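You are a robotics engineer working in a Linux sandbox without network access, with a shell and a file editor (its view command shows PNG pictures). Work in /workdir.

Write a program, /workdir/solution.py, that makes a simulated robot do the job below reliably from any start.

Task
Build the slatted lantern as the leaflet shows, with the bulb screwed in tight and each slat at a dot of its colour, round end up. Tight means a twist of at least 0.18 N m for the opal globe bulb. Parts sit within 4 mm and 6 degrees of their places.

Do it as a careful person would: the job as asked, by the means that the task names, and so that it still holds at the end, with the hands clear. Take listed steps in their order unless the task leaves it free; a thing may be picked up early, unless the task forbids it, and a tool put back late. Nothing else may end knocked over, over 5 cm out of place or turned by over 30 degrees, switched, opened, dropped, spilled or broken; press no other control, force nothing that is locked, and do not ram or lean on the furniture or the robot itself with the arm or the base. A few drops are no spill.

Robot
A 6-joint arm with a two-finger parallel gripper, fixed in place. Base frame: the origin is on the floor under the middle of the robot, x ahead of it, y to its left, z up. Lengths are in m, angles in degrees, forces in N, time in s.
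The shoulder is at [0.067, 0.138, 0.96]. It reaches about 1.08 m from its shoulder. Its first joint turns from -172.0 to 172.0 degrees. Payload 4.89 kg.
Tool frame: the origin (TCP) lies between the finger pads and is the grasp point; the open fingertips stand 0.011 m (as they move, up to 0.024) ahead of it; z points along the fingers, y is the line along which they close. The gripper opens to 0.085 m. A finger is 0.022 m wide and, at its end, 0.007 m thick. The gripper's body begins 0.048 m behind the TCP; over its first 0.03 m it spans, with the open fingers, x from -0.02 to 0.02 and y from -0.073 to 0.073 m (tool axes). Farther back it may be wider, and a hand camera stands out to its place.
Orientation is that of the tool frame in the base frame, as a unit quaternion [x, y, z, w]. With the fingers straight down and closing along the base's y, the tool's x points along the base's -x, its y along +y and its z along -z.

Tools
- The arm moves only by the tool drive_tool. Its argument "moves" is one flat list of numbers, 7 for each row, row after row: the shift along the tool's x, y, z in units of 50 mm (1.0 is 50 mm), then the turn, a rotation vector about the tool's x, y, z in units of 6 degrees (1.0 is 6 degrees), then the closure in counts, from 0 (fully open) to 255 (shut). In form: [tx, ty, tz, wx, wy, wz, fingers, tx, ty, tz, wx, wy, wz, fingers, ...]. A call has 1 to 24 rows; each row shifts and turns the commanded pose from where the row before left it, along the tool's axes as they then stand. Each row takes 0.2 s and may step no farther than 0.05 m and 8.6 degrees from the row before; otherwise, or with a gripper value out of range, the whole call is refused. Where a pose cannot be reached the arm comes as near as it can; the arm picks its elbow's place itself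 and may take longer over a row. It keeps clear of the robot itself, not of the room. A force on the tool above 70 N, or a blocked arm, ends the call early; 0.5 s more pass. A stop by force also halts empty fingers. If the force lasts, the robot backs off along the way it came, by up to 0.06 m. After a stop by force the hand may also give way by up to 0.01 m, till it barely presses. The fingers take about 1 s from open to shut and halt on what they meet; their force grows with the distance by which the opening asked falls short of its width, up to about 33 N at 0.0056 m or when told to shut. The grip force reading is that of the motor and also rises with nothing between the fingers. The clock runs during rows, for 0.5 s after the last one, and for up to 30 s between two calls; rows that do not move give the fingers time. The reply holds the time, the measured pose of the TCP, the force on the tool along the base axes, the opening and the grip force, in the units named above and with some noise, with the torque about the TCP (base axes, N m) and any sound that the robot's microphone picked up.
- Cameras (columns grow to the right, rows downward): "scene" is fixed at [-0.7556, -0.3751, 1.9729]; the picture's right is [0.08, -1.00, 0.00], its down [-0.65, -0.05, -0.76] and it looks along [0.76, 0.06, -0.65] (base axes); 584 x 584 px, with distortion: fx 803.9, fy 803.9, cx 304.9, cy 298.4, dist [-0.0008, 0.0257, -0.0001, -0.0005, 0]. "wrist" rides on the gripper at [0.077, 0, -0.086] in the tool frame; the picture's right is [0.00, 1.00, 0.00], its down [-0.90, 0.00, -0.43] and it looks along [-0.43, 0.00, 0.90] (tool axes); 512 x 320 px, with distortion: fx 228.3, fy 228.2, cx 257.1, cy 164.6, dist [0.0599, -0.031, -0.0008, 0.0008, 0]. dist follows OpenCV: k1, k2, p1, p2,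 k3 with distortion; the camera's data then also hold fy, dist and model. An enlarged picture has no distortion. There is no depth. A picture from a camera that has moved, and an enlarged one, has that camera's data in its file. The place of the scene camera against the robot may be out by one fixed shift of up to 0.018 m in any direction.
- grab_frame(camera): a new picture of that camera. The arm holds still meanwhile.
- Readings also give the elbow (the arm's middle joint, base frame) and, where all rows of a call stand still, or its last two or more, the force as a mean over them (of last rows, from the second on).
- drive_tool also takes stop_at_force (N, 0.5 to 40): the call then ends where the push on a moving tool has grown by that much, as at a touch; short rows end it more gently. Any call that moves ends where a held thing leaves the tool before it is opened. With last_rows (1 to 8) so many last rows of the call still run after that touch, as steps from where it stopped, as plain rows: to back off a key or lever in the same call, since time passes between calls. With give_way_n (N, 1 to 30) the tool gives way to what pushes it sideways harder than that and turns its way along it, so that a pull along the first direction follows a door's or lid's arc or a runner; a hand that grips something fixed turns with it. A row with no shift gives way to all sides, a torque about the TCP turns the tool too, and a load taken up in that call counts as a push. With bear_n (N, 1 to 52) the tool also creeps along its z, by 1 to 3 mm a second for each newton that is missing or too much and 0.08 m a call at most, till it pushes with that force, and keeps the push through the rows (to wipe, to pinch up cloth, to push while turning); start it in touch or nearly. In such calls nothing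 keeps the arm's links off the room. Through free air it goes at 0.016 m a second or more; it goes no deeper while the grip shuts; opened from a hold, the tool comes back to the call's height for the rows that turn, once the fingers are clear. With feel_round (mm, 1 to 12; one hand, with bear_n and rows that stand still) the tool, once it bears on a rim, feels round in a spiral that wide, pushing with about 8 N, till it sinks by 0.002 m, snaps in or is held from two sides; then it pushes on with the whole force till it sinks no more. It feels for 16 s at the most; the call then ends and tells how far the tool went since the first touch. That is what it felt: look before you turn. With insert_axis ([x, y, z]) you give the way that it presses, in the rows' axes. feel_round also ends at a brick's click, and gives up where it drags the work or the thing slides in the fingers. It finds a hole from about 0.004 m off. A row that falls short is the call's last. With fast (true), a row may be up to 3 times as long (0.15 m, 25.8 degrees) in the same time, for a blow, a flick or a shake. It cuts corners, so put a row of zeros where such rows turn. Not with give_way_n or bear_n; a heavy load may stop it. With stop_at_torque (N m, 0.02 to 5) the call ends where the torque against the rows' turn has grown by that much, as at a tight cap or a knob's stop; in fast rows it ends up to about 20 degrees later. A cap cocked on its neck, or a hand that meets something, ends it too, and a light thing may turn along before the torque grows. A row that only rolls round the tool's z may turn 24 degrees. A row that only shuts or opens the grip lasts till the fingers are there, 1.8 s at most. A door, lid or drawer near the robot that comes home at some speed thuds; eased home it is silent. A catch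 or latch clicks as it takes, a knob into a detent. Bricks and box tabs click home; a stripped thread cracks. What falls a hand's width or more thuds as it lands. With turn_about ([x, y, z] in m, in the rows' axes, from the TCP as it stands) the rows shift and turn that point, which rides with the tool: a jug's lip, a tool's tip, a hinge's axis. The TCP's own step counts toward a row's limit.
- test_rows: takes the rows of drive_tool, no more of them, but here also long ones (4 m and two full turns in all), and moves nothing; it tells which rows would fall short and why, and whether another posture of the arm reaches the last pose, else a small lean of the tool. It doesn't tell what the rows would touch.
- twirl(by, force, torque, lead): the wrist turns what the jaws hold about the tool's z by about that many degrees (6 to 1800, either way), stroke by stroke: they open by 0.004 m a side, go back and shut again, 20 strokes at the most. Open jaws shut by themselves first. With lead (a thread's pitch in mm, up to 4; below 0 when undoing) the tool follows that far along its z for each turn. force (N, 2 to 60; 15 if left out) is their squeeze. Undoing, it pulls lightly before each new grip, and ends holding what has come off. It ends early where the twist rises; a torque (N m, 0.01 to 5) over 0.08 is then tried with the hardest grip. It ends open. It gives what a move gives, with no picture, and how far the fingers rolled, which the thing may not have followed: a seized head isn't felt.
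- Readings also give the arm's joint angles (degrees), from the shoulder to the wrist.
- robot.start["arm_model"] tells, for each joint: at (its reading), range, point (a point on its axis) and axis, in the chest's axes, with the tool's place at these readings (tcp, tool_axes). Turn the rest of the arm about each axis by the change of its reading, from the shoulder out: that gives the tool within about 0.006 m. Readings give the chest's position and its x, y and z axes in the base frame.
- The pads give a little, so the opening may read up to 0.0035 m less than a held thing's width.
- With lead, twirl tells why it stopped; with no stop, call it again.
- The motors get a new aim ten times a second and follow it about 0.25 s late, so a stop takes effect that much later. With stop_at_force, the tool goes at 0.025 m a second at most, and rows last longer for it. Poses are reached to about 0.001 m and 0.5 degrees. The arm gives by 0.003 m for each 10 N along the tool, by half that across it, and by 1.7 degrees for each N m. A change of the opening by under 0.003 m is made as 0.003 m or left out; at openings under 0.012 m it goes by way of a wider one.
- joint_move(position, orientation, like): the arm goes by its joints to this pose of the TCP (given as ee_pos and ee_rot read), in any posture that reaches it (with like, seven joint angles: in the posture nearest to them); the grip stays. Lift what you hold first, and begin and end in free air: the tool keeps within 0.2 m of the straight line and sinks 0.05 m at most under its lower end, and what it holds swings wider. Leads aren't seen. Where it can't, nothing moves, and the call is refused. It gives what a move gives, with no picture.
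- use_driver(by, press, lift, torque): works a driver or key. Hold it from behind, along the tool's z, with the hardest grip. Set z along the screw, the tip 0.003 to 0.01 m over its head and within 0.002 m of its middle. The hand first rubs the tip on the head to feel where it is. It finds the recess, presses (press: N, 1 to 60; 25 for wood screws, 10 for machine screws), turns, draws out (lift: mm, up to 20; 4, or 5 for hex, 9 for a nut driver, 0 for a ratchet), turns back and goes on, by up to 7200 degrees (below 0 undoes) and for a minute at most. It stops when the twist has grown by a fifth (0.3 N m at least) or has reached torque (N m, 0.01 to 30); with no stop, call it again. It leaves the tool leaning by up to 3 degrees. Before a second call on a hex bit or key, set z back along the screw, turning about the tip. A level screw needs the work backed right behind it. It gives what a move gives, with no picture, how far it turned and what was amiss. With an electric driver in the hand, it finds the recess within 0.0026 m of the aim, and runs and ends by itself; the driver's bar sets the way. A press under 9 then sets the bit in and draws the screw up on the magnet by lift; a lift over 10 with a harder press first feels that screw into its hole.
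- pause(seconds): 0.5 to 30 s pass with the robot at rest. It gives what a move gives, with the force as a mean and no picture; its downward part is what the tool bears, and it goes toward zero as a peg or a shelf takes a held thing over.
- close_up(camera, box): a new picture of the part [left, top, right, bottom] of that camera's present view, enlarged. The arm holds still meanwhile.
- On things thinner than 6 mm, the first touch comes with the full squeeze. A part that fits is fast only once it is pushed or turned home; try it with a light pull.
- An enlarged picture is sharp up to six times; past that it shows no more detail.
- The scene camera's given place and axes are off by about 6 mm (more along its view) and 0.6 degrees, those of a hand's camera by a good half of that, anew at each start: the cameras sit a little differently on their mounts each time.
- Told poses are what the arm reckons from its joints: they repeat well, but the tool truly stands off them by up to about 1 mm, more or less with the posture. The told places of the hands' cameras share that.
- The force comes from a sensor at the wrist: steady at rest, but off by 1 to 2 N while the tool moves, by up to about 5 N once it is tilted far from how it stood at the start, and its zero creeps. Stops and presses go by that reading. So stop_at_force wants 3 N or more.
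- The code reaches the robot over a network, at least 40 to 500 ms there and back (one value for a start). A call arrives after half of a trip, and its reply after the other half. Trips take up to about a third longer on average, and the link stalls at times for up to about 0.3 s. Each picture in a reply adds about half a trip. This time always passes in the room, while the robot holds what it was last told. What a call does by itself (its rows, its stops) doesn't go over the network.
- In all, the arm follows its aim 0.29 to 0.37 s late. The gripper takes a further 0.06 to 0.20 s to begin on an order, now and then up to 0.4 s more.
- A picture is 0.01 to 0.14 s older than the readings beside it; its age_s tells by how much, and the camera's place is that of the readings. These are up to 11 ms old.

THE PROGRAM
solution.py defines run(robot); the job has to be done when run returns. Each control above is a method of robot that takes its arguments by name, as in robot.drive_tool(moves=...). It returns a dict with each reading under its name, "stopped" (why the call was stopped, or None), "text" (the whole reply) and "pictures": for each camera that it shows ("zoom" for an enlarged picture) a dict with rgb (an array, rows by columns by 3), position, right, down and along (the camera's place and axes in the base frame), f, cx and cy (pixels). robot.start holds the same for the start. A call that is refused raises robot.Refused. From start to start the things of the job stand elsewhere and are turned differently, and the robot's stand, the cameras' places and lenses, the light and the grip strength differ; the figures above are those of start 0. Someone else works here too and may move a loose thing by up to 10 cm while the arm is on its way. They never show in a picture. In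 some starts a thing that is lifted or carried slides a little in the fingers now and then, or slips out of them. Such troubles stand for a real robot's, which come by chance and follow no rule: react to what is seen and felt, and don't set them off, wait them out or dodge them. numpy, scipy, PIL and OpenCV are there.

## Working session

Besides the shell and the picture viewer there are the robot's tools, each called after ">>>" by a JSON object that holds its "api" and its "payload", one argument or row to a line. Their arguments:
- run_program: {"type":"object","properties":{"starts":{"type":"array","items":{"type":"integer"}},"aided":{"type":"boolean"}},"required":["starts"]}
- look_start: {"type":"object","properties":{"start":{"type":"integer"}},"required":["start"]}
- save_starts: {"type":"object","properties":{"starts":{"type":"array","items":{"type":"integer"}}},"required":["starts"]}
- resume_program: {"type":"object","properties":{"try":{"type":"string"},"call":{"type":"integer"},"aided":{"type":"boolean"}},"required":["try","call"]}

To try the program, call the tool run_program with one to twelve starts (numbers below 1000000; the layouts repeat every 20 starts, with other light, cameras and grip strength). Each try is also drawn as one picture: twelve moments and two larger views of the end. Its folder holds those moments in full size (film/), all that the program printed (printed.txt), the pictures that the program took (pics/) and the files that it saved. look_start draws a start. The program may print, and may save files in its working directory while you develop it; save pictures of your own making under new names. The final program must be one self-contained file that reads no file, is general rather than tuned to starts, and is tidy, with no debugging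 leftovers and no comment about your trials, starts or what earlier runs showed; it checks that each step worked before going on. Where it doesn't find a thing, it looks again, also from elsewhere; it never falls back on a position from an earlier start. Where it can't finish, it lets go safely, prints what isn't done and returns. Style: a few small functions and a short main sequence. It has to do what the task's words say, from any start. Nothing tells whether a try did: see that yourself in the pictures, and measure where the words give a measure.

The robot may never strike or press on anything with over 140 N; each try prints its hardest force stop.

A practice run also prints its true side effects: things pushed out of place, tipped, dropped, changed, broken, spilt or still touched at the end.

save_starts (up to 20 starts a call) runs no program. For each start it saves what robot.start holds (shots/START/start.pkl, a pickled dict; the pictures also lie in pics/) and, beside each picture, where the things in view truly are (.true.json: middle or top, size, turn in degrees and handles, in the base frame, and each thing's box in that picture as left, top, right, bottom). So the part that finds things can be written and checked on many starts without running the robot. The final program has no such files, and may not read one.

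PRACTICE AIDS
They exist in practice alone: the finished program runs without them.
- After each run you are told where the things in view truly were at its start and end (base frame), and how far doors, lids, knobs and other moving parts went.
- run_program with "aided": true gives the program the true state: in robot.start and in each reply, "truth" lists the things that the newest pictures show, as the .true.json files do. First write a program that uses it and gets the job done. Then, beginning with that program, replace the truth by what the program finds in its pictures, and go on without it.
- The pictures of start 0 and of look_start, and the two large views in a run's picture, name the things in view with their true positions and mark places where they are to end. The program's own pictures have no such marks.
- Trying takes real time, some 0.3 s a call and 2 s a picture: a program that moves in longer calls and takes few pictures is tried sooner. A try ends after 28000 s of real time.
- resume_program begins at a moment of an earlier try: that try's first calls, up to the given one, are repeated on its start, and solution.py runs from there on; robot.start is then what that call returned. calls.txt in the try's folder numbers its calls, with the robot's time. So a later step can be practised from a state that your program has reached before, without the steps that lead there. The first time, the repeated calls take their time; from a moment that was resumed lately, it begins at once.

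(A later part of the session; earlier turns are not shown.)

```bash
cd /workdir; cat dev/p1_view.py dev/p2_hand.py
```

```text
"""Builds the slatted lantern: bulb, diffuser tube, red, plain and blue slats, lid."""
from collections import namedtuple

import cv2
import numpy as np
from scipy import ndimage
from scipy.optimize import least_squares, minimize
from scipy.sparse.csgraph import dijkstra
from scipy.spatial.transform import Rotation

# The kit's measures in metres; heights count from the board.
DECK, DOT_RING, DOT_R, SLOT_RING, SLOT_DEPTH = 0.028, 0.050, 0.0036, 0.042, 0.022
SLAT_L, SLAT_W, SLAT_T, HOLDER_TOP, KNOB_R, KNOB_TOP = 0.150, 0.018, 0.002, 0.022, 0.012, 0.046
SLAT_REACH, TIP_HEIGHT, THREAD_DEPTH, THREAD_PITCH, BULB_TWIST = 0.140, 0.050, 0.004, 2.8, 0.25
COLOURS = ("red", "plain", "blue")

# A round part is found by a rim of this radius, at one height when it stands ready and at another when fitted.
# Its tint falls from the band's inner radius to the outer one. It is gripped this far over the rim.
Round = namedtuple("Round", "name radius ready fitted tint band grip width squeeze")
BULB = Round("bulb", 0.018, 0.047, 0.091, (0, 0, 1), (0.014, 0.024), 0.005, 0.0337, 0.0283)
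TUBE = Round("tube", 0.026, 0.100, 0.126, (0, 0, -1), (0.0225, 0.027), -0.009, 0.0563, 0.0517)
LID = Round("lid", 0.0495, 0.017, 0.159, (1, 0, 0), (0.045, 0.055), 0.0315, 0.0238, 0.0)

# The hand: widest opening, reach of the shut fingertips, and the camera in tool axes.
OPEN, FINGERTIP = 0.085, 0.0235
LENS = np.array([0.077, 0.0, -0.087])
LENS_AXES = np.array([[0.0, 1.0, 0.0], [-0.9025, 0.0, -0.4307], [-0.4307, 0.0, 0.9025]])
UP = np.array([0.0, 0.0, 1.0])

# The shut hand's half thickness and half width along its z, and how much of the opening adds to that width.
HAND_Z, HAND_X, HAND_Y, HAND_SPREAD = np.array([
    (-0.300, 0.050, 0.050, 0.0), (-0.140, 0.058, 0.042, 0.0), (-0.095, 0.058, 0.045, 0.0), (-0.070, 0.030, 0.063, 0.15),
    (-0.025, 0.020, 0.031, 0.5), (0.000, 0.012, 0.016, 0.5), (0.015, 0.011, 0.012, 0.5), (FINGERTIP, 0.011, 0.008, 0.5)]).T


class Trouble(Exception):
    """A step could not be done."""


# ---------------------------------------------------------------- geometry and pictures

def heading(angle):
    """Level unit vector(s) at these angles in radians."""
    angle = np.asarray(angle, float)
    return np.stack([np.cos(angle), np.sin(angle), np.zeros_like(angle)], -1)


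def downward(yaw, pitch=0.0, roll=0.0):
    """Fingers down, with the camera looking towards yaw."""
    return Rotation.from_euler("ZYX", [yaw, np.pi + pitch, roll])


def nearest_turn(angle, wanted, period):
    """The angle, give or take whole periods, that lies nearest to the wanted one."""
    return wanted + (angle - wanted + period / 2) % period - period / 2


def level_grid(middle, half, step):
    """Points of a level square round the middle, as rows (y) by columns (x)."""
    x, y = np.meshgrid(*[np.arange(-half, half + step / 2, step)] * 2)
    return np.stack([x, y, np.zeros_like(x)], -1) + middle


class View:
    """A picture with its camera; mount is the camera's offset and turn from its told pose."""

    def __init__(self, picture, mount=np.zeros(6), grey=np.zeros(3)):
        self.picture, self.grey = picture, grey
        self.rgb = picture["rgb"].astype(np.float32)
        self.told = Rotation.from_matrix(np.array([picture[k] for k in ("right", "down", "along")]).T)
        self.focal = np.array([picture["f"], picture.get("fy", picture["f"])])
        self.centre = np.array([picture["cx"], picture["cy"]])
        self.dist = np.array(picture.get("dist", np.zeros(5)), float)
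        self.remount(mount)

    def remount(self, mount):
        self.place = self.picture["position"] + self.told.apply(mount[:3])
        self.axes = (self.told * Rotation.from_rotvec(mount[3:6])).as_matrix()
        return self

    def project(self, points):
        local = (points - self.place) @ self.axes
        x, y = np.moveaxis(np.clip(local[..., :2] / np.maximum(local[..., 2:], 1e-3), -1.6, 1.6), -1, 0)
        k1, k2, p1, p2, k3 = self.dist
        r2 = x * x + y * y
        k = 1 + r2 * (k1 + r2 * (k2 + r2 * k3))
        bent = [x * k + 2 * p1 * x * y + p2 * (r2 + 2 * x * x), y * k + p1 * (r2 + 2 * y * y) + 2 * p2 * x * y]
        return np.stack(bent, -1) * self.focal + self.centre

    def sample(self, points, image=None, border=0.0):
        """Values of the picture, or of a map of it, at a two-dimensional array of points."""
        uv = self.project(points).astype(np.float32)
        return cv2.remap(self.rgb if image is None else image, uv[..., 0], uv[..., 1], cv2.INTER_LINEAR,
                         borderValue=(border,) * 3)

    def on_level(self, point, z):
        """Where the line of sight through the point meets this height."""
        return self.place + (point - self.place) * (z - self.place[2]) / (point[2] - self.place[2])

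    def tints(self):
        """Maps of redness, yellowness and lightness, taken from those of grey."""
        log = np.log(cv2.GaussianBlur(self.rgb, (0, 0), 0.6) + 8)
        return np.dstack([log[..., 0] - log[..., 1], log[..., 1] - log[..., 2], log[..., 2]]) - np.float32(self.grey)

    def shows(self, points, margin=2):
        uv = self.project(points)
        return ((uv > margin) & (uv < np.array(self.rgb.shape[1::-1]) - 1 - margin)).all(-1)

    def unhidden(self, points):
        """Which points lie in the hand camera's picture and clear of the fingers."""
        local = (points - self.place) @ self.axes
        return self.shows(points) & (local[..., 1] < 0.18 * local[..., 2])


def fit_circle(view, centre, radius, reach, normal=UP, image=None, rays=36):
    """Fits the sharpest round edge, or the steepest fall of a map, near a circle: centre, radius, misfit."""
    turn = Rotation.align_vectors([normal], [UP])[0]
    flat = heading(np.arange(rays) * 2 * np.pi / rays)
    spokes, rows = turn.apply(flat), np.arange(rays)
    radii = radius + np.linspace(-reach, reach, 41)
    for _ in range(3):
        profile = view.sample(centre + spokes[:, None] * radii[:, None], image)
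        slope = -ndimage.gaussian_filter1d(profile, 2, axis=1, order=1, mode="nearest")
        slope = np.linalg.norm(slope, axis=2) if image is None else slope
        k = slope[:, 1:-1].argmax(1) + 1
        before, peak, after = slope[rows, k - 1], slope[rows, k], slope[rows, k + 1]
        between = np.clip((before - after) / (2 * (before - 2 * peak + after) - 1e-9), -1, 1)
        found = radii[k] + between * reach / 20
        fit = least_squares(lambda p: (flat[:, :2] @ p[:2] + p[2] - found) / reach, [0, 0, radius],
                            loss="cauchy", f_scale=0.05, x_scale=reach)
        centre = centre + turn.apply([fit.x[0], fit.x[1], 0])
    return centre, fit.x[2], np.median(np.abs(fit.fun)) * reach


# ---------------------------------------------------------------- the foot

def ring_points(centre, angle, radius=DOT_RING):
    return centre + radius * heading(angle + np.arange(12) * np.pi / 6)


def ring_match(view, middle, half, step):
    """The best match of twelve light dots on brown wood in a level square: score, centre, angle."""
    grid = level_grid(middle, half + 0.06, step)
    log = cv2.GaussianBlur(np.log(view.sample(grid, border=128.0) + 12), (0, 0), 0.0013 / step)
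    around = np.zeros((2 * int(0.01 / step) + 1,) * 2, np.uint8)
    cv2.circle(around, (len(around) // 2,) * 2, int(round(0.0075 / step)), 1)
    dot = np.clip((log[..., 2] - cv2.dilate(log[..., 2], around)) / 0.2, 0, 1)
    brown = np.clip(cv2.filter2D(log[..., 0] - log[..., 1], -1, around / around.sum()) / 0.25, 0, 1)
    dot = cv2.GaussianBlur(cv2.dilate(dot * brown, np.ones((2 * int(0.002 / step) + 1,) * 2)), (0, 0), 0.0015 / step)
    edge = int(0.056 / step)
    size = len(dot) - 2 * edge
    best = (-np.inf,)
    for angle in np.radians(np.arange(0, 30, 2.0)):
        shifts = np.rint(ring_points(0, angle)[:, :2] / step).astype(int) + edge
        score = sum(dot[y:y + size, x:x + size] for x, y in shifts) / 12
        row, column = np.unravel_index(score.argmax(), score.shape)
        if score[row, column] > best[0]:
            best = score[row, column], grid[row + edge, column + edge], angle
    return best


def search_ring(view, middle, half, heights, step):
    """Tries the heights along the line of sight through the middle."""
    return max((ring_match(view, view.on_level(middle, z), half, step) for z in heights), key=lambda match: match[0])


def measure_dots(view, centre, angle):
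    """Pixels of the twelve dots near their expected places, and which of them were seen well."""
    expected = ring_points(centre, angle)
    fits = [fit_circle(view, dot, DOT_R, 0.002) for dot in expected]
    good = np.array([misfit < 0.00018 and abs(radius - DOT_R) < 0.0004 for _, radius, misfit in fits])
    return view.project(np.array([fit[0] for fit in fits])), good & view.shows(expected, 8)


# ---------------------------------------------------------------- the hand

class Hand:
    """The arm, its gripper and its camera. It keeps count of the commanded pose."""

    def __init__(self, robot):
        self.robot, self.reading = robot, robot.start
        self.aim, self.aim_turn = self.place, self.turn
        self.opening = OPEN
        self.mount, self.grey = np.zeros(6), np.zeros(3)

    place = property(lambda self: np.array(self.reading["ee_pos"], float))
    turn = property(lambda self: Rotation.from_quat(self.reading["ee_rot"]))
    width = property(lambda self: self.reading["gripper_width"])
    force = property(lambda self: np.array(self.reading["contact_force"], float))

    def take_reading(self, reading, stopped):
        """The arm rests within a small step of its command; a stop moves the command to the arm."""
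        self.reading = reading
        if stopped:
            self.aim = self.place
            if "row's line" not in stopped:
                self.aim_turn = self.turn
        self.aim = self.place + np.clip(self.aim - self.place, -0.0009, 0.0009)
        lag = np.clip((self.aim_turn * self.turn.inv()).as_rotvec(), -0.0065, 0.0065)
        self.aim_turn = Rotation.from_rotvec(lag) * self.turn

    def drive(self, rows, **options):
        """Runs rows of shift and turn; returns why they were stopped, or None."""
        closure = float(np.clip(255 * (1 - self.opening / OPEN), 0, 255))
        for first in range(0, len(rows), 24):
            moves = [float(x) for row in rows[first:first + 24] for x in (*row, closure)]
            reading = self.robot.drive_tool(moves=moves, **options)
            stopped = reading["stopped"] or ("out of reach" if "out of reach" in reading["text"] else None)
            if stopped:
                break
        self.take_reading(reading, stopped)
        return stopped

    def plan(self, places, turn, step, sweep):
        """Rows for straight lines through the places. The turn is made on the longest, never past the wrist's stop."""
        angles = np.array([(r * downward(0).inv()).as_euler("ZYX") for r in (self.aim_turn, turn)])
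        angles[:, 0] = nearest_turn(angles[:, 0], np.radians(self.reading["joint angles"][0]), 2 * np.pi)
        legs = np.diff([self.aim, *places], axis=0)
        lengths = np.linalg.norm(legs, axis=1)
        rows, now, before = [], angles[0], self.aim_turn
        for k, leg in enumerate(legs):
            swing = (angles[1] - angles[0]) * (k == lengths.argmax())
            count = int(max(1, np.ceil(lengths[k] / step), np.ceil(np.abs(swing).sum() / np.radians(sweep))))
            for _ in range(count):
                now = now + swing / count
                after = Rotation.from_euler("ZYX", now) * downward(0)
                rows.append([*before.inv().apply(leg / count) / 0.05, *(before.inv() * after).as_rotvec(degrees=True) / 6])
                before = after
        return rows

    def reaches(self, *places, turn):
        reply = self.robot.test_rows(moves=[float(x) for row in self.plan(places, turn, 0.25, 30) for x in (*row, 0)])
        dbg("test_rows", {k: v for k, v in reply.items() if k != "pictures"})
        return "short" not in reply["text"] or "no row" in reply["text"].lower()

    def move(self, *places, turn=None, step=0.04, rest=2, **options):
        """Moves through the places; returns why it stopped, or None."""
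        turn = self.aim_turn if turn is None else turn
        rows = self.plan(places, turn, step, 8)
        self.aim, self.aim_turn = np.array(places[-1], float), turn
        return self.drive(rows + [[0] * 6] * rest, **options)

    def go(self, *places, **options):
        """A move through free air, which has to arrive."""
        stopped = self.move(*places, **options)
        if not stopped and np.linalg.norm(self.place - places[-1]) > 0.002:
            stopped = self.move(places[-1], **options)
        if stopped or np.linalg.norm(self.place - places[-1]) > 0.004:
            raise Trouble(f"the hand did not arrive ({stopped})")

    def feel(self, place, force, step=0.002):
        """Creeps towards a place; tells whether it touched something on the way."""
        before = self.force
        return bool(self.move(place, step=step, stop_at_force=force)) or np.linalg.norm(self.force - before) > force

    def at_height(self, z):
        return np.array([*self.aim[:2], z])

    def travel(self, place, turn, height, **options):
        """Up to the height, across, and down to the place."""
        height = max(height, place[2])
        corners = [self.at_height(height)] if self.aim[2] < height - 0.002 else []
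        self.go(*corners, np.array([*place[:2], height]), turn=turn, rest=1 if height > place[2] else 3, **options)
        if height > place[2]:
            self.go(place, rest=3, **options)

    def grip(self, opening):
        self.opening = opening
        self.drive([[0] * 6])
        return self.width

    def look(self, point=None, zoom=1):
        """A picture from the hand, enlarged round a point if one is given."""
        if point is None:
            return View(self.robot.grab_frame(camera="wrist")["pictures"]["wrist"], self.mount, self.grey)
        whole = dict(self.robot.start["pictures"]["wrist"], position=self.place + self.turn.apply(LENS))
        whole.update(zip(("right", "down", "along"), self.turn.apply(LENS_AXES)))
        size = np.array(whole["rgb"].shape[1::-1])
        half = size / zoom / 2
        middle = np.clip(View(whole, self.mount).project(point), half, size - half)
        box = [float(x) for x in (*(middle - half), *(middle + half))]
        return View(self.robot.close_up(camera="wrist", box=box)["pictures"]["zoom"], self.mount, self.grey)


# ---------------------------------------------------------------- finding the foot

class Foot:
    """The middle of the foot's deck, the angle of its first dot and the colours of all dots."""

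    def __init__(self, centre, angle):
        self.centre, self.angle = centre, angle
        self.colours, self.facing = None, np.arctan2(centre[1], centre[0])

    board = property(lambda self: self.centre[2] - DECK)

    def point(self, ahead=0.0, left=0.0, height=0.0):
        """A point by its place from the foot and its height over the board."""
        return (self.centre + ahead * heading(self.facing) + left * heading(self.facing + np.pi / 2)
                + (height - DECK) * UP)

    def angle_of(self, slot):
        return self.angle + slot * np.pi / 6

    def slot(self, slot, radius=SLOT_RING):
        """The middle of a slot's mouth, or a point on the same spoke."""
        return self.centre + radius * heading(self.angle_of(slot))


def spot_foot(hand):
    """A rough place of the foot: from the scene camera, else from the hand's camera sweeping round."""
    for _ in range(2):
        view = View(hand.robot.grab_frame(camera="scene")["pictures"]["scene"])
        middle = view.on_level(view.place + view.axes[:, 2], 0.8)
        score, centre, angle = search_ring(view, middle, 0.5, np.arange(0.6, 1.0, 0.03), 0.002)
        if score > 0.4:
            yield Foot(centre, angle)
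        for yaw in np.radians([-40, 0, 40, 0, -40, -80]):
            hand.move(0.5 * heading(yaw) + 1.2 * UP, turn=downward(yaw))
            middle = 0.6 * heading(yaw) + 0.8 * UP
            score, centre, angle = search_ring(hand.look(), middle, 0.35, np.arange(0.6, 1.0, 0.015), 0.002)
            if score > 0.4:
                yield Foot(centre, angle)


def sight_dots(hand, foot, zoom, slack, depth=0.0):
    """Looks at the ring of dots from where the hand is; returns the view, pixels and their quality."""
    view = hand.look(foot.centre, zoom)
    heights = foot.centre[2] + np.arange(-depth, depth + 1e-6, 0.005)
    score, centre, angle = search_ring(view, foot.centre, slack, heights, 0.001)
    pixels, good = measure_dots(view, centre, nearest_turn(angle, foot.angle, np.pi / 6))
    if score < 0.3 or good.sum() < 6:
        raise Trouble("the foot's dots are not to be seen")
    return view, pixels, good


def adjust(hand, foot, sights, with_mount):
    """Fits the foot's pose, and if asked the camera's mount, to the dots that were sighted."""
    def misfit(p):
        mount = p[4:] if with_mount else hand.mount
        return np.concatenate([(view.remount(mount).project(ring_points(p[:3], p[3])) - pixels)[good].ravel()
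                               for view, pixels, good in sights] + [p[4:] / 0.02])

    guess = np.r_[foot.centre, foot.angle, hand.mount if with_mount else []]
    fit = least_squares(misfit, guess, loss="soft_l1", f_scale=0.5, x_scale=0.001)
    if np.median(np.abs(fit.fun)) > 1.0:
        raise Trouble("the views of the foot do not agree")
    foot.centre, foot.angle = fit.x[:3], fit.x[3]
    if with_mount:
        hand.mount = fit.x[4:]


def read_dots(foot, sights):
    """The four bluest dots are blue, the four reddest red, the others plain."""
    patches = ring_points(foot.centre, foot.angle)[:, None] + 0.0015 * heading(np.arange(6))
    log = np.median([np.log(view.sample(patches).mean(1) + 5) for view, _, _ in sights], axis=0)
    colours = np.array(["plain"] * 12)
    colours[np.argsort(log[:, 0] - log[:, 1])[-4:]] = "red"
    colours[np.argsort(log[:, 2] - log[:, 0])[-4:]] = "blue"
    return list(colours)


def measure_foot(hand, foot):
    """Measures the foot, and with it the hand camera, from several sides."""
    hand.travel(foot.point(height=0.34), downward(foot.facing), foot.board + 0.34)
    adjust(hand, foot, [sight_dots(hand, foot, 2, 0.07, 0.08)], False)
    hand.grey = hand.grey + np.median(hand.look().tints()[:200], axis=(0, 1))
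    sights = []
    for yaw, pitch, roll, aside in ((-1.6, 0, 0, 0), (0, 0, 0, 0.14), (0, 0, 0.35, 0), (0, -0.3, 0, 0),
                                    (0, 0, -0.35, 0), (0, 0, 0, -0.14), (1.6, 0, 0, 0)):
        turn = downward(foot.facing + yaw, pitch, roll)
        hand.move(foot.centre - turn.apply([0, aside, 0.2]), turn=turn, rest=4)
        sights.append(sight_dots(hand, foot, 2.6, 0.015, 0.01))
    adjust(hand, foot, sights, True)
    foot.colours = read_dots(foot, sights)
    foot.facing = nearest_turn(foot.angle_of(foot.colours.index("red")), foot.facing, np.pi / 2)


def find_foot(hand):
    for foot in spot_foot(hand):
        try:
            measure_foot(hand, foot)
            return foot
        except Trouble as trouble:
            print("looking for the foot again:", trouble)
    raise Trouble("the lantern's foot was not found")
```

```bash
cd /workdir; cat dev/p3_find.py dev/p3b_fallen.py
```

```text
# ---------------------------------------------------------------- finding the loose parts

def slat_colours(view):
    """How much each pixel looks like a red, a plain and a blue slat."""
    red, yellow, _ = np.moveaxis(view.tints(), -1, 0)
    hue = np.degrees(np.arctan2(yellow, red))
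    off = np.abs((hue[..., None] - np.array([10, 68, -140]) + 180) % 360 - 180)
    strength = (np.hypot(red, yellow)[..., None] - np.array([0.3, 0.12, 0.12])) / np.array([0.25, 0.12, 0.12])
    return (np.clip((np.array([28, 28, 60]) - off) / 8, 0, 1) * np.clip(strength, 0, 1)).astype(np.float32)


def survey(hand, foot, ahead=-0.065):
    """Pictures from along the whole board."""
    lefts = np.array([0.32, 0.18, 0.04, -0.04, -0.18, -0.32])
    views, hand.opening = [], OPEN
    for left in lefts if (hand.place - foot.centre) @ heading(foot.facing + np.pi / 2) > 0 else -lefts:
        hand.move(foot.point(ahead, left, 0.3), turn=downward(foot.facing), rest=3)
        views.append(hand.look())
    return views


def spot_round(views, part, places, step):
    """How well the part's rim stands out at each of the places of a level grid, in all the views."""
    edge, size = int(0.06 / step), len(places)
    grid = level_grid(places.mean((0, 1)), (size - 1) * step / 2 + edge * step, step)
    total, count = 0, 0
    for view in views:
        flat = view.sample(grid, view.tints() @ np.float32(part.tint))
        seen = view.shows(places, 15)
        for spoke in heading(np.arange(16) * np.pi / 8)[:, :2]:
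            (x, y), (u, v) = np.rint(np.outer(part.band, spoke) / step).astype(int) + edge
            total += seen * np.clip((flat[y:y + size, x:x + size] - flat[v:v + size, u:u + size]) / 0.2, -1, 1) / 16
        count += seen
    return cv2.GaussianBlur(total / np.maximum(count, min(2, len(views))), (0, 0), 0.0015 / step)


def locate_round(views, foot, part):
    """The likeliest place of a round part's rim, as it stands beside the foot."""
    places = level_grid(foot.point(height=part.ready), 0.45, 0.0015)
    apart = np.linalg.norm((places - foot.centre)[..., :2], axis=-1) > 0.09
    return places.reshape(-1, 3)[(spot_round(views, part, places, 0.0015) * apart).argmax()]


def measure_round(hand, part, near, slack=0.03):
    """A close look at a round part: the middle of its rim and the rim's radius, or None if it is not there."""
    view = hand.look(near, np.clip(0.55 * np.linalg.norm(near - hand.place - hand.turn.apply(LENS)) / (part.radius + slack), 1, 6))
    places = level_grid(near, slack, 0.001)
    score = spot_round([view], part, places, 0.001)
    centre = places.reshape(-1, 3)[score.argmax()]
    normal = view.place - centre if part is BULB else UP
    centre, radius, misfit = fit_circle(view, centre, part.radius, 0.004, normal, view.tints() @ np.float32(part.tint))
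    dbg("round", part.name, score.max(), view.on_level(centre, near[2]) * 1e3, radius * 1e3, misfit * 1e3)
    if score.max() > 0.5 and misfit < 0.0005 and abs(radius / part.radius - 1) < 0.1:
        return view.on_level(centre, near[2])


def spot_slats(views, foot):
    """Likely tops of standing slats as (colour, top), the likeliest first."""
    grid = level_grid(foot.point(height=SLAT_L), 0.42, 0.002)
    total, count = 0, 0
    for view in views:
        colours = slat_colours(view)
        wide = cv2.dilate(colours, np.ones((3, 3)))
        seen = view.shows(grid, 8)[..., None]
        below = np.mean([view.sample(grid - depth * UP, wide) for depth in (0.003, 0.012, 0.024)], axis=0)
        total += seen * np.log(0.15 + below * (1 - 0.8 * view.sample(grid + 0.01 * UP, colours)))
        count += seen
    apart = np.linalg.norm((grid - foot.centre)[..., :2], axis=-1, keepdims=True) > 0.07
    score = cv2.GaussianBlur(np.exp(total / np.maximum(count, 1)) * (count >= 3) * apart, (0, 0), 1.0)
    peaks = np.argwhere((score > 0.6) & (score == ndimage.maximum_filter(score, (15, 15, 1))))
    return [(COLOURS[kind], grid[row, column]) for row, column, kind in sorted(peaks, key=lambda p: -score[tuple(p)])]


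def slat_outline(top, yaw, grow):
    """Points along the upper edges and the round end of a standing slat, for each outward shift in grow."""
    radius = SLAT_W / 2 + grow[:, None]
    arc, drop = np.linspace(0, np.pi, 15), np.linspace(0.05, 0.004, 12)
    across = radius * np.r_[np.ones(12), np.cos(arc), -np.ones(12)]
    up = radius * np.r_[np.zeros(12), np.sin(arc), np.zeros(12)] - np.r_[drop, np.zeros(15), drop[::-1]] - SLAT_W / 2
    return top + across[..., None] * heading(yaw) + up[..., None] * UP


def measure_slat(hand, foot, colour, top):
    """Fits the outline of a standing slat seen from both sides: its top and yaw, or None if it is not there."""
    views = []
    for left in (0.06, -0.06):
        hand.go(top + 0.05 * UP + left * heading(foot.facing + np.pi / 2), turn=downward(foot.facing), rest=3)
        views.append(hand.look(top - 0.02 * UP, 3.5))
    maps = [slat_colours(view)[..., COLOURS.index(colour)].copy() for view in views]

    def contrast(p, band):
        points = slat_outline(top + p[:3] / 1e3, foot.facing + p[3] / 20, SLAT_T / 2 + band * np.linspace(-1, 1, 6))
        values = np.mean([view.sample(points, image) for view, image in zip(views, maps)], axis=(0, 2))
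        return values[3:].mean() - values[:3].mean()

    p = min((np.array([x, y, 0.0, 0.0]) for x in range(-8, 9, 2) for y in range(-8, 9, 2)), key=lambda p: contrast(p, 0.004))
    for band in (0.0025, 0.001):
        p = minimize(contrast, p, (band,), "Nelder-Mead", options=dict(initial_simplex=p + 500 * band * np.eye(5, 4))).x
    dbg("slat", colour, top * 1e3 + p[:3], np.degrees(foot.facing + p[3] / 20), 0.0, -contrast(p, 0.002))
    if -contrast(p, 0.002) > 0.6 and abs(p[2]) < 6:
        return top + p[:3] / 1e3, foot.facing + p[3] / 20


def see_tip(hand, reach):
    """The middle of the held slat's lower end in tool axes, if that end lies at this reach."""
    ahead, aside = hand.turn.apply(np.eye(3)[:2])
    corner = hand.place + hand.turn.apply([SLAT_W / 2, 0, reach])
    view = hand.look(corner, 6)
    along, across = np.arange(-0.027, 0.027, 0.0002), np.arange(-0.009, 0.009, 0.0001)
    colour = np.linalg.norm(view.sample(corner + along[:, None, None] * ahead + across[:, None] * aside, view.tints())[..., :2], axis=-1)
    strip = ndimage.uniform_filter(colour, (3, 10))
    strip = strip - np.maximum(np.roll(strip, 24, 1), np.roll(strip, -24, 1))
    column = np.clip(strip[:100], 0, 0.3).sum(0).argmax()
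    strength = strip[:, max(column - 6, 0):column + 7].max(1)
    end = np.cumsum(strength - np.median(strength[:15]) / 2).argmax()
    if np.median(strength[:15]) < 0.15 or not 15 < end < len(along) - 5:
        raise Trouble("the slat's lower end is not to be seen")
    profile = colour[end - 15:end - 4].mean(0) * (np.abs(across - across[column]) < 0.0025)
    weight = np.clip(profile / profile.max() - 0.35, 0, 0.3)
    dbg("tip", reach * 1e3, along[end] * 1e3, weight @ across / weight.sum() * 1e3, np.median(strength[:15]))
    return np.array([along[end], weight @ across / weight.sum(), reach])


def see_reach(hand, reach):
    """How far the held slat reaches now: a slide in the fingers shifts its end in the picture."""
    slide = see_tip(hand, reach)[0] * (reach - LENS[2]) / (LENS[0] - SLAT_W / 2)
    return min(reach + slide * 1.3, SLAT_L + FINGERTIP) if slide > 0.003 else reach


def look_inside(hand, foot):
    """Brings the camera right over the lantern."""
    turn = downward(foot.facing, 0.25)
    hand.travel(foot.point(height=0.31) - turn.apply(LENS), turn, foot.board + 0.2)


def standing_slots(hand, foot):
    """Tells for each slot whether a slat of its dot's colour stands in it."""
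    look_inside(hand, foot)
    view = hand.look(foot.point(height=SLAT_L), 1.6)
    colours = slat_colours(view)
    shares = []
    for slot, colour in enumerate(foot.colours):
        heights = np.linspace(0.11, 0.13, 5) + DECK - SLOT_DEPTH
        face = (foot.slot(slot) + (heights[:, None, None] - DECK) * UP
                + np.linspace(-0.005, 0.005, 5)[:, None] * heading(foot.angle_of(slot) + np.pi / 2))
        shares.append(view.sample(face, colours)[..., COLOURS.index(colour)].mean())
    dbg("standing", np.array(shares))
    return np.array(shares) > 0.6


# ---------------------------------------------------------------- finding a fallen slat
# A slat's pose is its middle and a turn whose x runs across it, y out of its face and z to its round end.

def slat_rim(grow):
    """Points round a slat's outline in its own axes, for each outward shift in grow."""
    radius, half = SLAT_W / 2 + grow[:, None], SLAT_L / 2 + grow[:, None]
    arc, side, end = np.linspace(0, np.pi, 13), np.linspace(-1, 0.85, 20), np.linspace(-1, 1, 9)
    x = radius * np.r_[np.ones(20), -np.ones(20), np.cos(arc), end]
    z = half * np.r_[side, side, np.ones(13), -np.ones(9)] - radius * np.r_[np.zeros(40), 1 - np.sin(arc), np.zeros(9)]
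    return np.stack([x, np.zeros_like(x), z], -1)


def fallen_map(view, colour, known):
    """How much each pixel looks like a slat of this colour, leaving out the known bodies. Plain wood may glare."""
    def opened(image, angle):
        return cv2.morphologyEx(image, cv2.MORPH_OPEN, np.ones((int(view.focal[0] * angle) | 1,) * 2))

    image = slat_colours(view)[..., COLOURS.index(colour)].copy()
    if colour == "plain":
        glare = opened(np.clip((view.rgb[..., :2] - np.float32([225, 200])).min(-1) / 20, 0, 1), 0.012)
        image = np.maximum(image, glare)
        image -= opened(image, 0.12)
    for corners in known:
        cv2.fillConvexPoly(image, cv2.convexHull(view.project(corners).astype(np.int32)), 0.0)
    return image


def spot_fallen(views, maps, foot):
    """Rough poses of streaks of a slat's length that the maps agree on."""
    step, corner = 0.005, np.array([-0.25, -0.45, -0.015])
    axes = np.array([heading(foot.facing), heading(foot.facing + np.pi / 2), UP])
    cells = np.moveaxis(np.mgrid[:100, :180, :34], 0, -1)
    points = (foot.point() + (corner + cells * step) @ axes).reshape(100, -1, 3)
    seen = [view.unhidden(points) for view in views]
    total = sum(shown * view.sample(points, image) for view, image, shown in zip(views, maps, seen))
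    volume = (total / np.maximum(sum(seen), 3)).reshape(cells.shape[:3])
    likely = cells[volume > 0.45]
    ends = likely[np.random.default_rng(0).integers(len(likely), size=(2, 20000))] if len(likely) else np.zeros((2, 0, 3))
    span = np.linalg.norm(ends[1] - ends[0], axis=1) * step
    ends = ends[:, (span > 0.05) & (span < SLAT_L)]
    middles, ways = ends.mean(0), (ends[1] - ends[0]) / np.linalg.norm(ends[1] - ends[0], axis=1, keepdims=True)
    lines = middles[:, None] + ways[:, None] * np.linspace(-0.5, 0.5, 25)[:, None] * SLAT_L / step
    scores = ndimage.map_coordinates(volume, np.moveaxis(lines, -1, 0), order=1).mean(1)
    scores[lines[..., 2].min(1) * step > 0.07] = 0
    for _ in range(4):
        if scores.max(initial=0) < 0.3:
            return
        best = scores.argmax()
        dbg("streak", scores[best])
        yield foot.point() + (corner + middles[best] * step) @ axes, Rotation.align_vectors([ways[best] @ axes, UP], [UP, [0, 1, 0]], [1e3, 1])[0]
        scores[np.linalg.norm(np.cross(middles - middles[best], ways[best]), axis=1) < 0.02 / step] = 0


def fit_fallen(views, maps, middle, turn, bands):
    """Fits a slat's outline to the maps, either end first: how well it fits, its middle and its turn."""
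    def posed(p):
        return middle + turn.apply(p[:3] / 1e3), turn * Rotation.from_rotvec(p[3:] / [70, 70, 10])

    def contrast(p, band):
        place, rotation = posed(p)
        points = place + slat_rim(SLAT_T / 4 + band * np.linspace(-1, 1, 6)) @ rotation.as_matrix().T
        values = np.array([view.sample(points, image) for view, image in zip(views, maps)])
        return ((values[:, 3:] - values[:, :3]).mean(1) * seen).sum() / max(seen.sum(), 150) + 0.1 * rotation.apply([1, 0, 0])[2] ** 2

    for band in bands:
        seen = np.array([view.unhidden(middle + turn.apply(slat_rim(np.zeros(1))[0])) for view in views])
        fits = []
        for turn in (turn, turn * Rotation.from_euler("y", np.pi)):
            fit = minimize(contrast, np.zeros(6), (band,), "Nelder-Mead",
                           options=dict(initial_simplex=1000 * band * np.eye(7, 6), xatol=0.05, fatol=0.001))
            fits.append((-fit.fun, *posed(fit.x)))
        dbg("fit", band * 1e3, fits[0][0], fits[1][0])
        score, middle, turn = max(fits, key=lambda fit: fit[0])
    return score, middle, turn


def measure_fallen(hand, foot, stock, colour, middle, turn):
    """A close look at a fallen slat from four sides: its middle and turn, or None if it is not there."""
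    views = []
    for ahead, left in ((-0.04, 0.11), (-0.13, 0.0), (-0.04, -0.11), (0.05, 0.0)):
        slant = downward(foot.facing, 0.22 + np.arctan2(ahead, foot.board + 0.32 - middle[2]))
        camera = middle * (1 - UP) + foot.point(ahead, left, 0.32) - foot.centre * (1 - UP)
        hand.move(camera - slant.apply(LENS), turn=slant, rest=3)
        views.append(hand.look(middle, 2))
    maps = [fallen_map(view, colour, stock.bodies(colour)) for view in views]
    score, middle, turn = fit_fallen(views, maps, middle, turn, (0.004, 0.002))
    dbg("fallen", colour, score, middle * 1e3, "tilt", np.degrees(np.arccos(turn.apply(UP)[2])), "roll", np.degrees(np.arcsin(turn.apply([1, 0, 0])[2])),
        "true", [(t["centre"], t["tilt"]) for t in hand.robot.truth if t["name"] == colour + " slat" and t["tilt"] > 2])
    if score > 0.3:
        return middle, turn if turn.apply([0, 1, 0])[2] > 0 else turn * Rotation.from_euler("z", np.pi)


def find_fallen(hand, foot, stock, colour):
    """Searches the table for a fallen slat of this colour: its middle and turn."""
    views = stock.views + survey(hand, foot, 0.06)
    maps = [fallen_map(view, colour, stock.bodies(colour)) for view in views]
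    fits = [fit_fallen(views, maps, *rough, (0.008, 0.004)) for rough in spot_fallen(views, maps, foot)]
    for score, middle, turn in sorted(fits, key=lambda fit: -fit[0]):
        pose = measure_fallen(hand, foot, stock, colour, middle, turn) if score > 0.2 else None
        if pose:
            return pose
    raise Trouble(f"a {colour} slat is nowhere to be seen")


# ---------------------------------------------------------------- what stands where

def patch(middle, yaw, length, width, height):
    """Points on the top of a block, or of a cylinder of that length as its radius if it has no width."""
    x, y = np.meshgrid(*[np.linspace(-half, half, int(half / 0.0015) + 2) for half in (length, width or length)])
    points = middle + x[..., None] * heading(yaw) + y[..., None] * heading(yaw + np.pi / 2) + height * UP
    return points.reshape(-1, 3) if width else points[np.hypot(x, y) < length + 0.001]


class Stock:
    """The slats that stand in the holders and in the lantern, and whatever else is on the board."""

    def __init__(self, hand, foot, stands):
        self.foot, self.stands, self.holders = foot, stands, []
        self.filled = np.zeros(12, bool)
        self.review(hand)

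    def review(self, hand):
        """Looks afresh. Once the holders are known, only a slat right over one of them counts as standing."""
        self.views = survey(hand, self.foot)
        self.lid = locate_round(self.views, self.foot, LID) * (1 - UP) + self.foot.board * UP
        spotted = [(colour, top) for colour, top in spot_slats(self.views, self.foot)
                   if min((np.linalg.norm(top - SLAT_L * UP - holder) for holder in self.holders), default=0) < 0.005]
        self.slats = {colour: [top for seen, top in spotted if seen == colour][:len(self.empty(colour))] for colour in COLOURS}
        self.holders = self.holders or [top - SLAT_L * UP for top in self.tops()]
        dbg("stock", {colour: len(tops) for colour, tops in self.slats.items()})

    def empty(self, colour):
        return [slot for slot in range(12) if self.foot.colours[slot] == colour and not self.filled[slot]]

    def tops(self):
        return [top for tops in self.slats.values() for top in tops]

    def standing(self, colour):
        """Top and yaw of every standing slat of this colour."""
        foot = self.foot
        return [(top, foot.facing) for top in self.slats[colour]] + [
            (foot.slot(slot) + (SLAT_L - SLOT_DEPTH) * UP, foot.angle_of(slot) + np.pi / 2)
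            for slot in np.flatnonzero(self.filled) if foot.colours[slot] == colour]

    def bodies(self, colour):
        """Corners of the standing things that have this colour."""
        bodies = [np.vstack([patch(top, yaw, 0.011, 0.003, height) for height in (0.002, HOLDER_TOP - SLAT_L)])
                  for top, yaw in self.standing(colour)]
        tube = np.vstack([ring_points(self.foot.point(height=height), 0, 0.03) for height in (DECK, TUBE.fitted)])
        return bodies + [tube] * (colour == "plain")

    def clutter(self):
        """Points on all that the hand has to keep clear of."""
        foot, ground = self.foot, self.foot.point()
        points = [patch(ground, foot.facing, 0.059, 0.059, 0.011), patch(ground, 0, 0.056, 0, DECK),
                  patch(ground, foot.facing, 0.068, 0.022, 0.011), patch(ground, foot.facing, 0.022, 0.068, 0.011),
                  patch(ground, 0, 0.028, 0, TUBE.fitted),
                  patch(self.lid, 0, LID.radius, 0, LID.ready + 0.003), patch(self.lid, 0, KNOB_R, 0, KNOB_TOP)]
        points += [patch(holder, foot.facing, 0.013, 0.006, HOLDER_TOP) for holder in self.holders]
        points += [patch(stand * (1 - UP), 0, 0.024, 0, foot.board + HOLDER_TOP) for stand in self.stands]
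        points += [patch(top, yaw, SLAT_W / 2, SLAT_T / 2, -depth)
                   for colour in COLOURS for top, yaw in self.standing(colour) for depth in np.arange(0, 0.13, 0.004)]
        return np.vstack(points)

    def free_path(self, start, goal):
        """The shortest level way for a hanging slat that keeps clear of the standing slats and the lantern."""
        posts = [(top, 0.028) for top in self.tops()] + [(self.foot.centre, 0.068)]
        nodes = np.vstack([start, goal] + [ring_points(post, 0, 1.1 * radius) for post, radius in posts]) * (1 - UP)
        legs = nodes[None] - nodes[:, None]
        cost = np.linalg.norm(legs, axis=-1) + 0.003
        for post, radius in posts:
            towards = (post * (1 - UP) - nodes)[:, None]
            share = np.clip((towards * legs).sum(-1) / ((legs ** 2).sum(-1) + 1e-12), 0, 1)
            cost += 100 * np.clip(radius - np.linalg.norm(towards - share[..., None] * legs, axis=-1), 0, None)
        following = dijkstra(cost, indices=1, return_predecessors=True)[1]
        path = [following[0]]
        while path[-1] != 1:
            path.append(following[path[-1]])
        return nodes[path] + start[2] * UP
```

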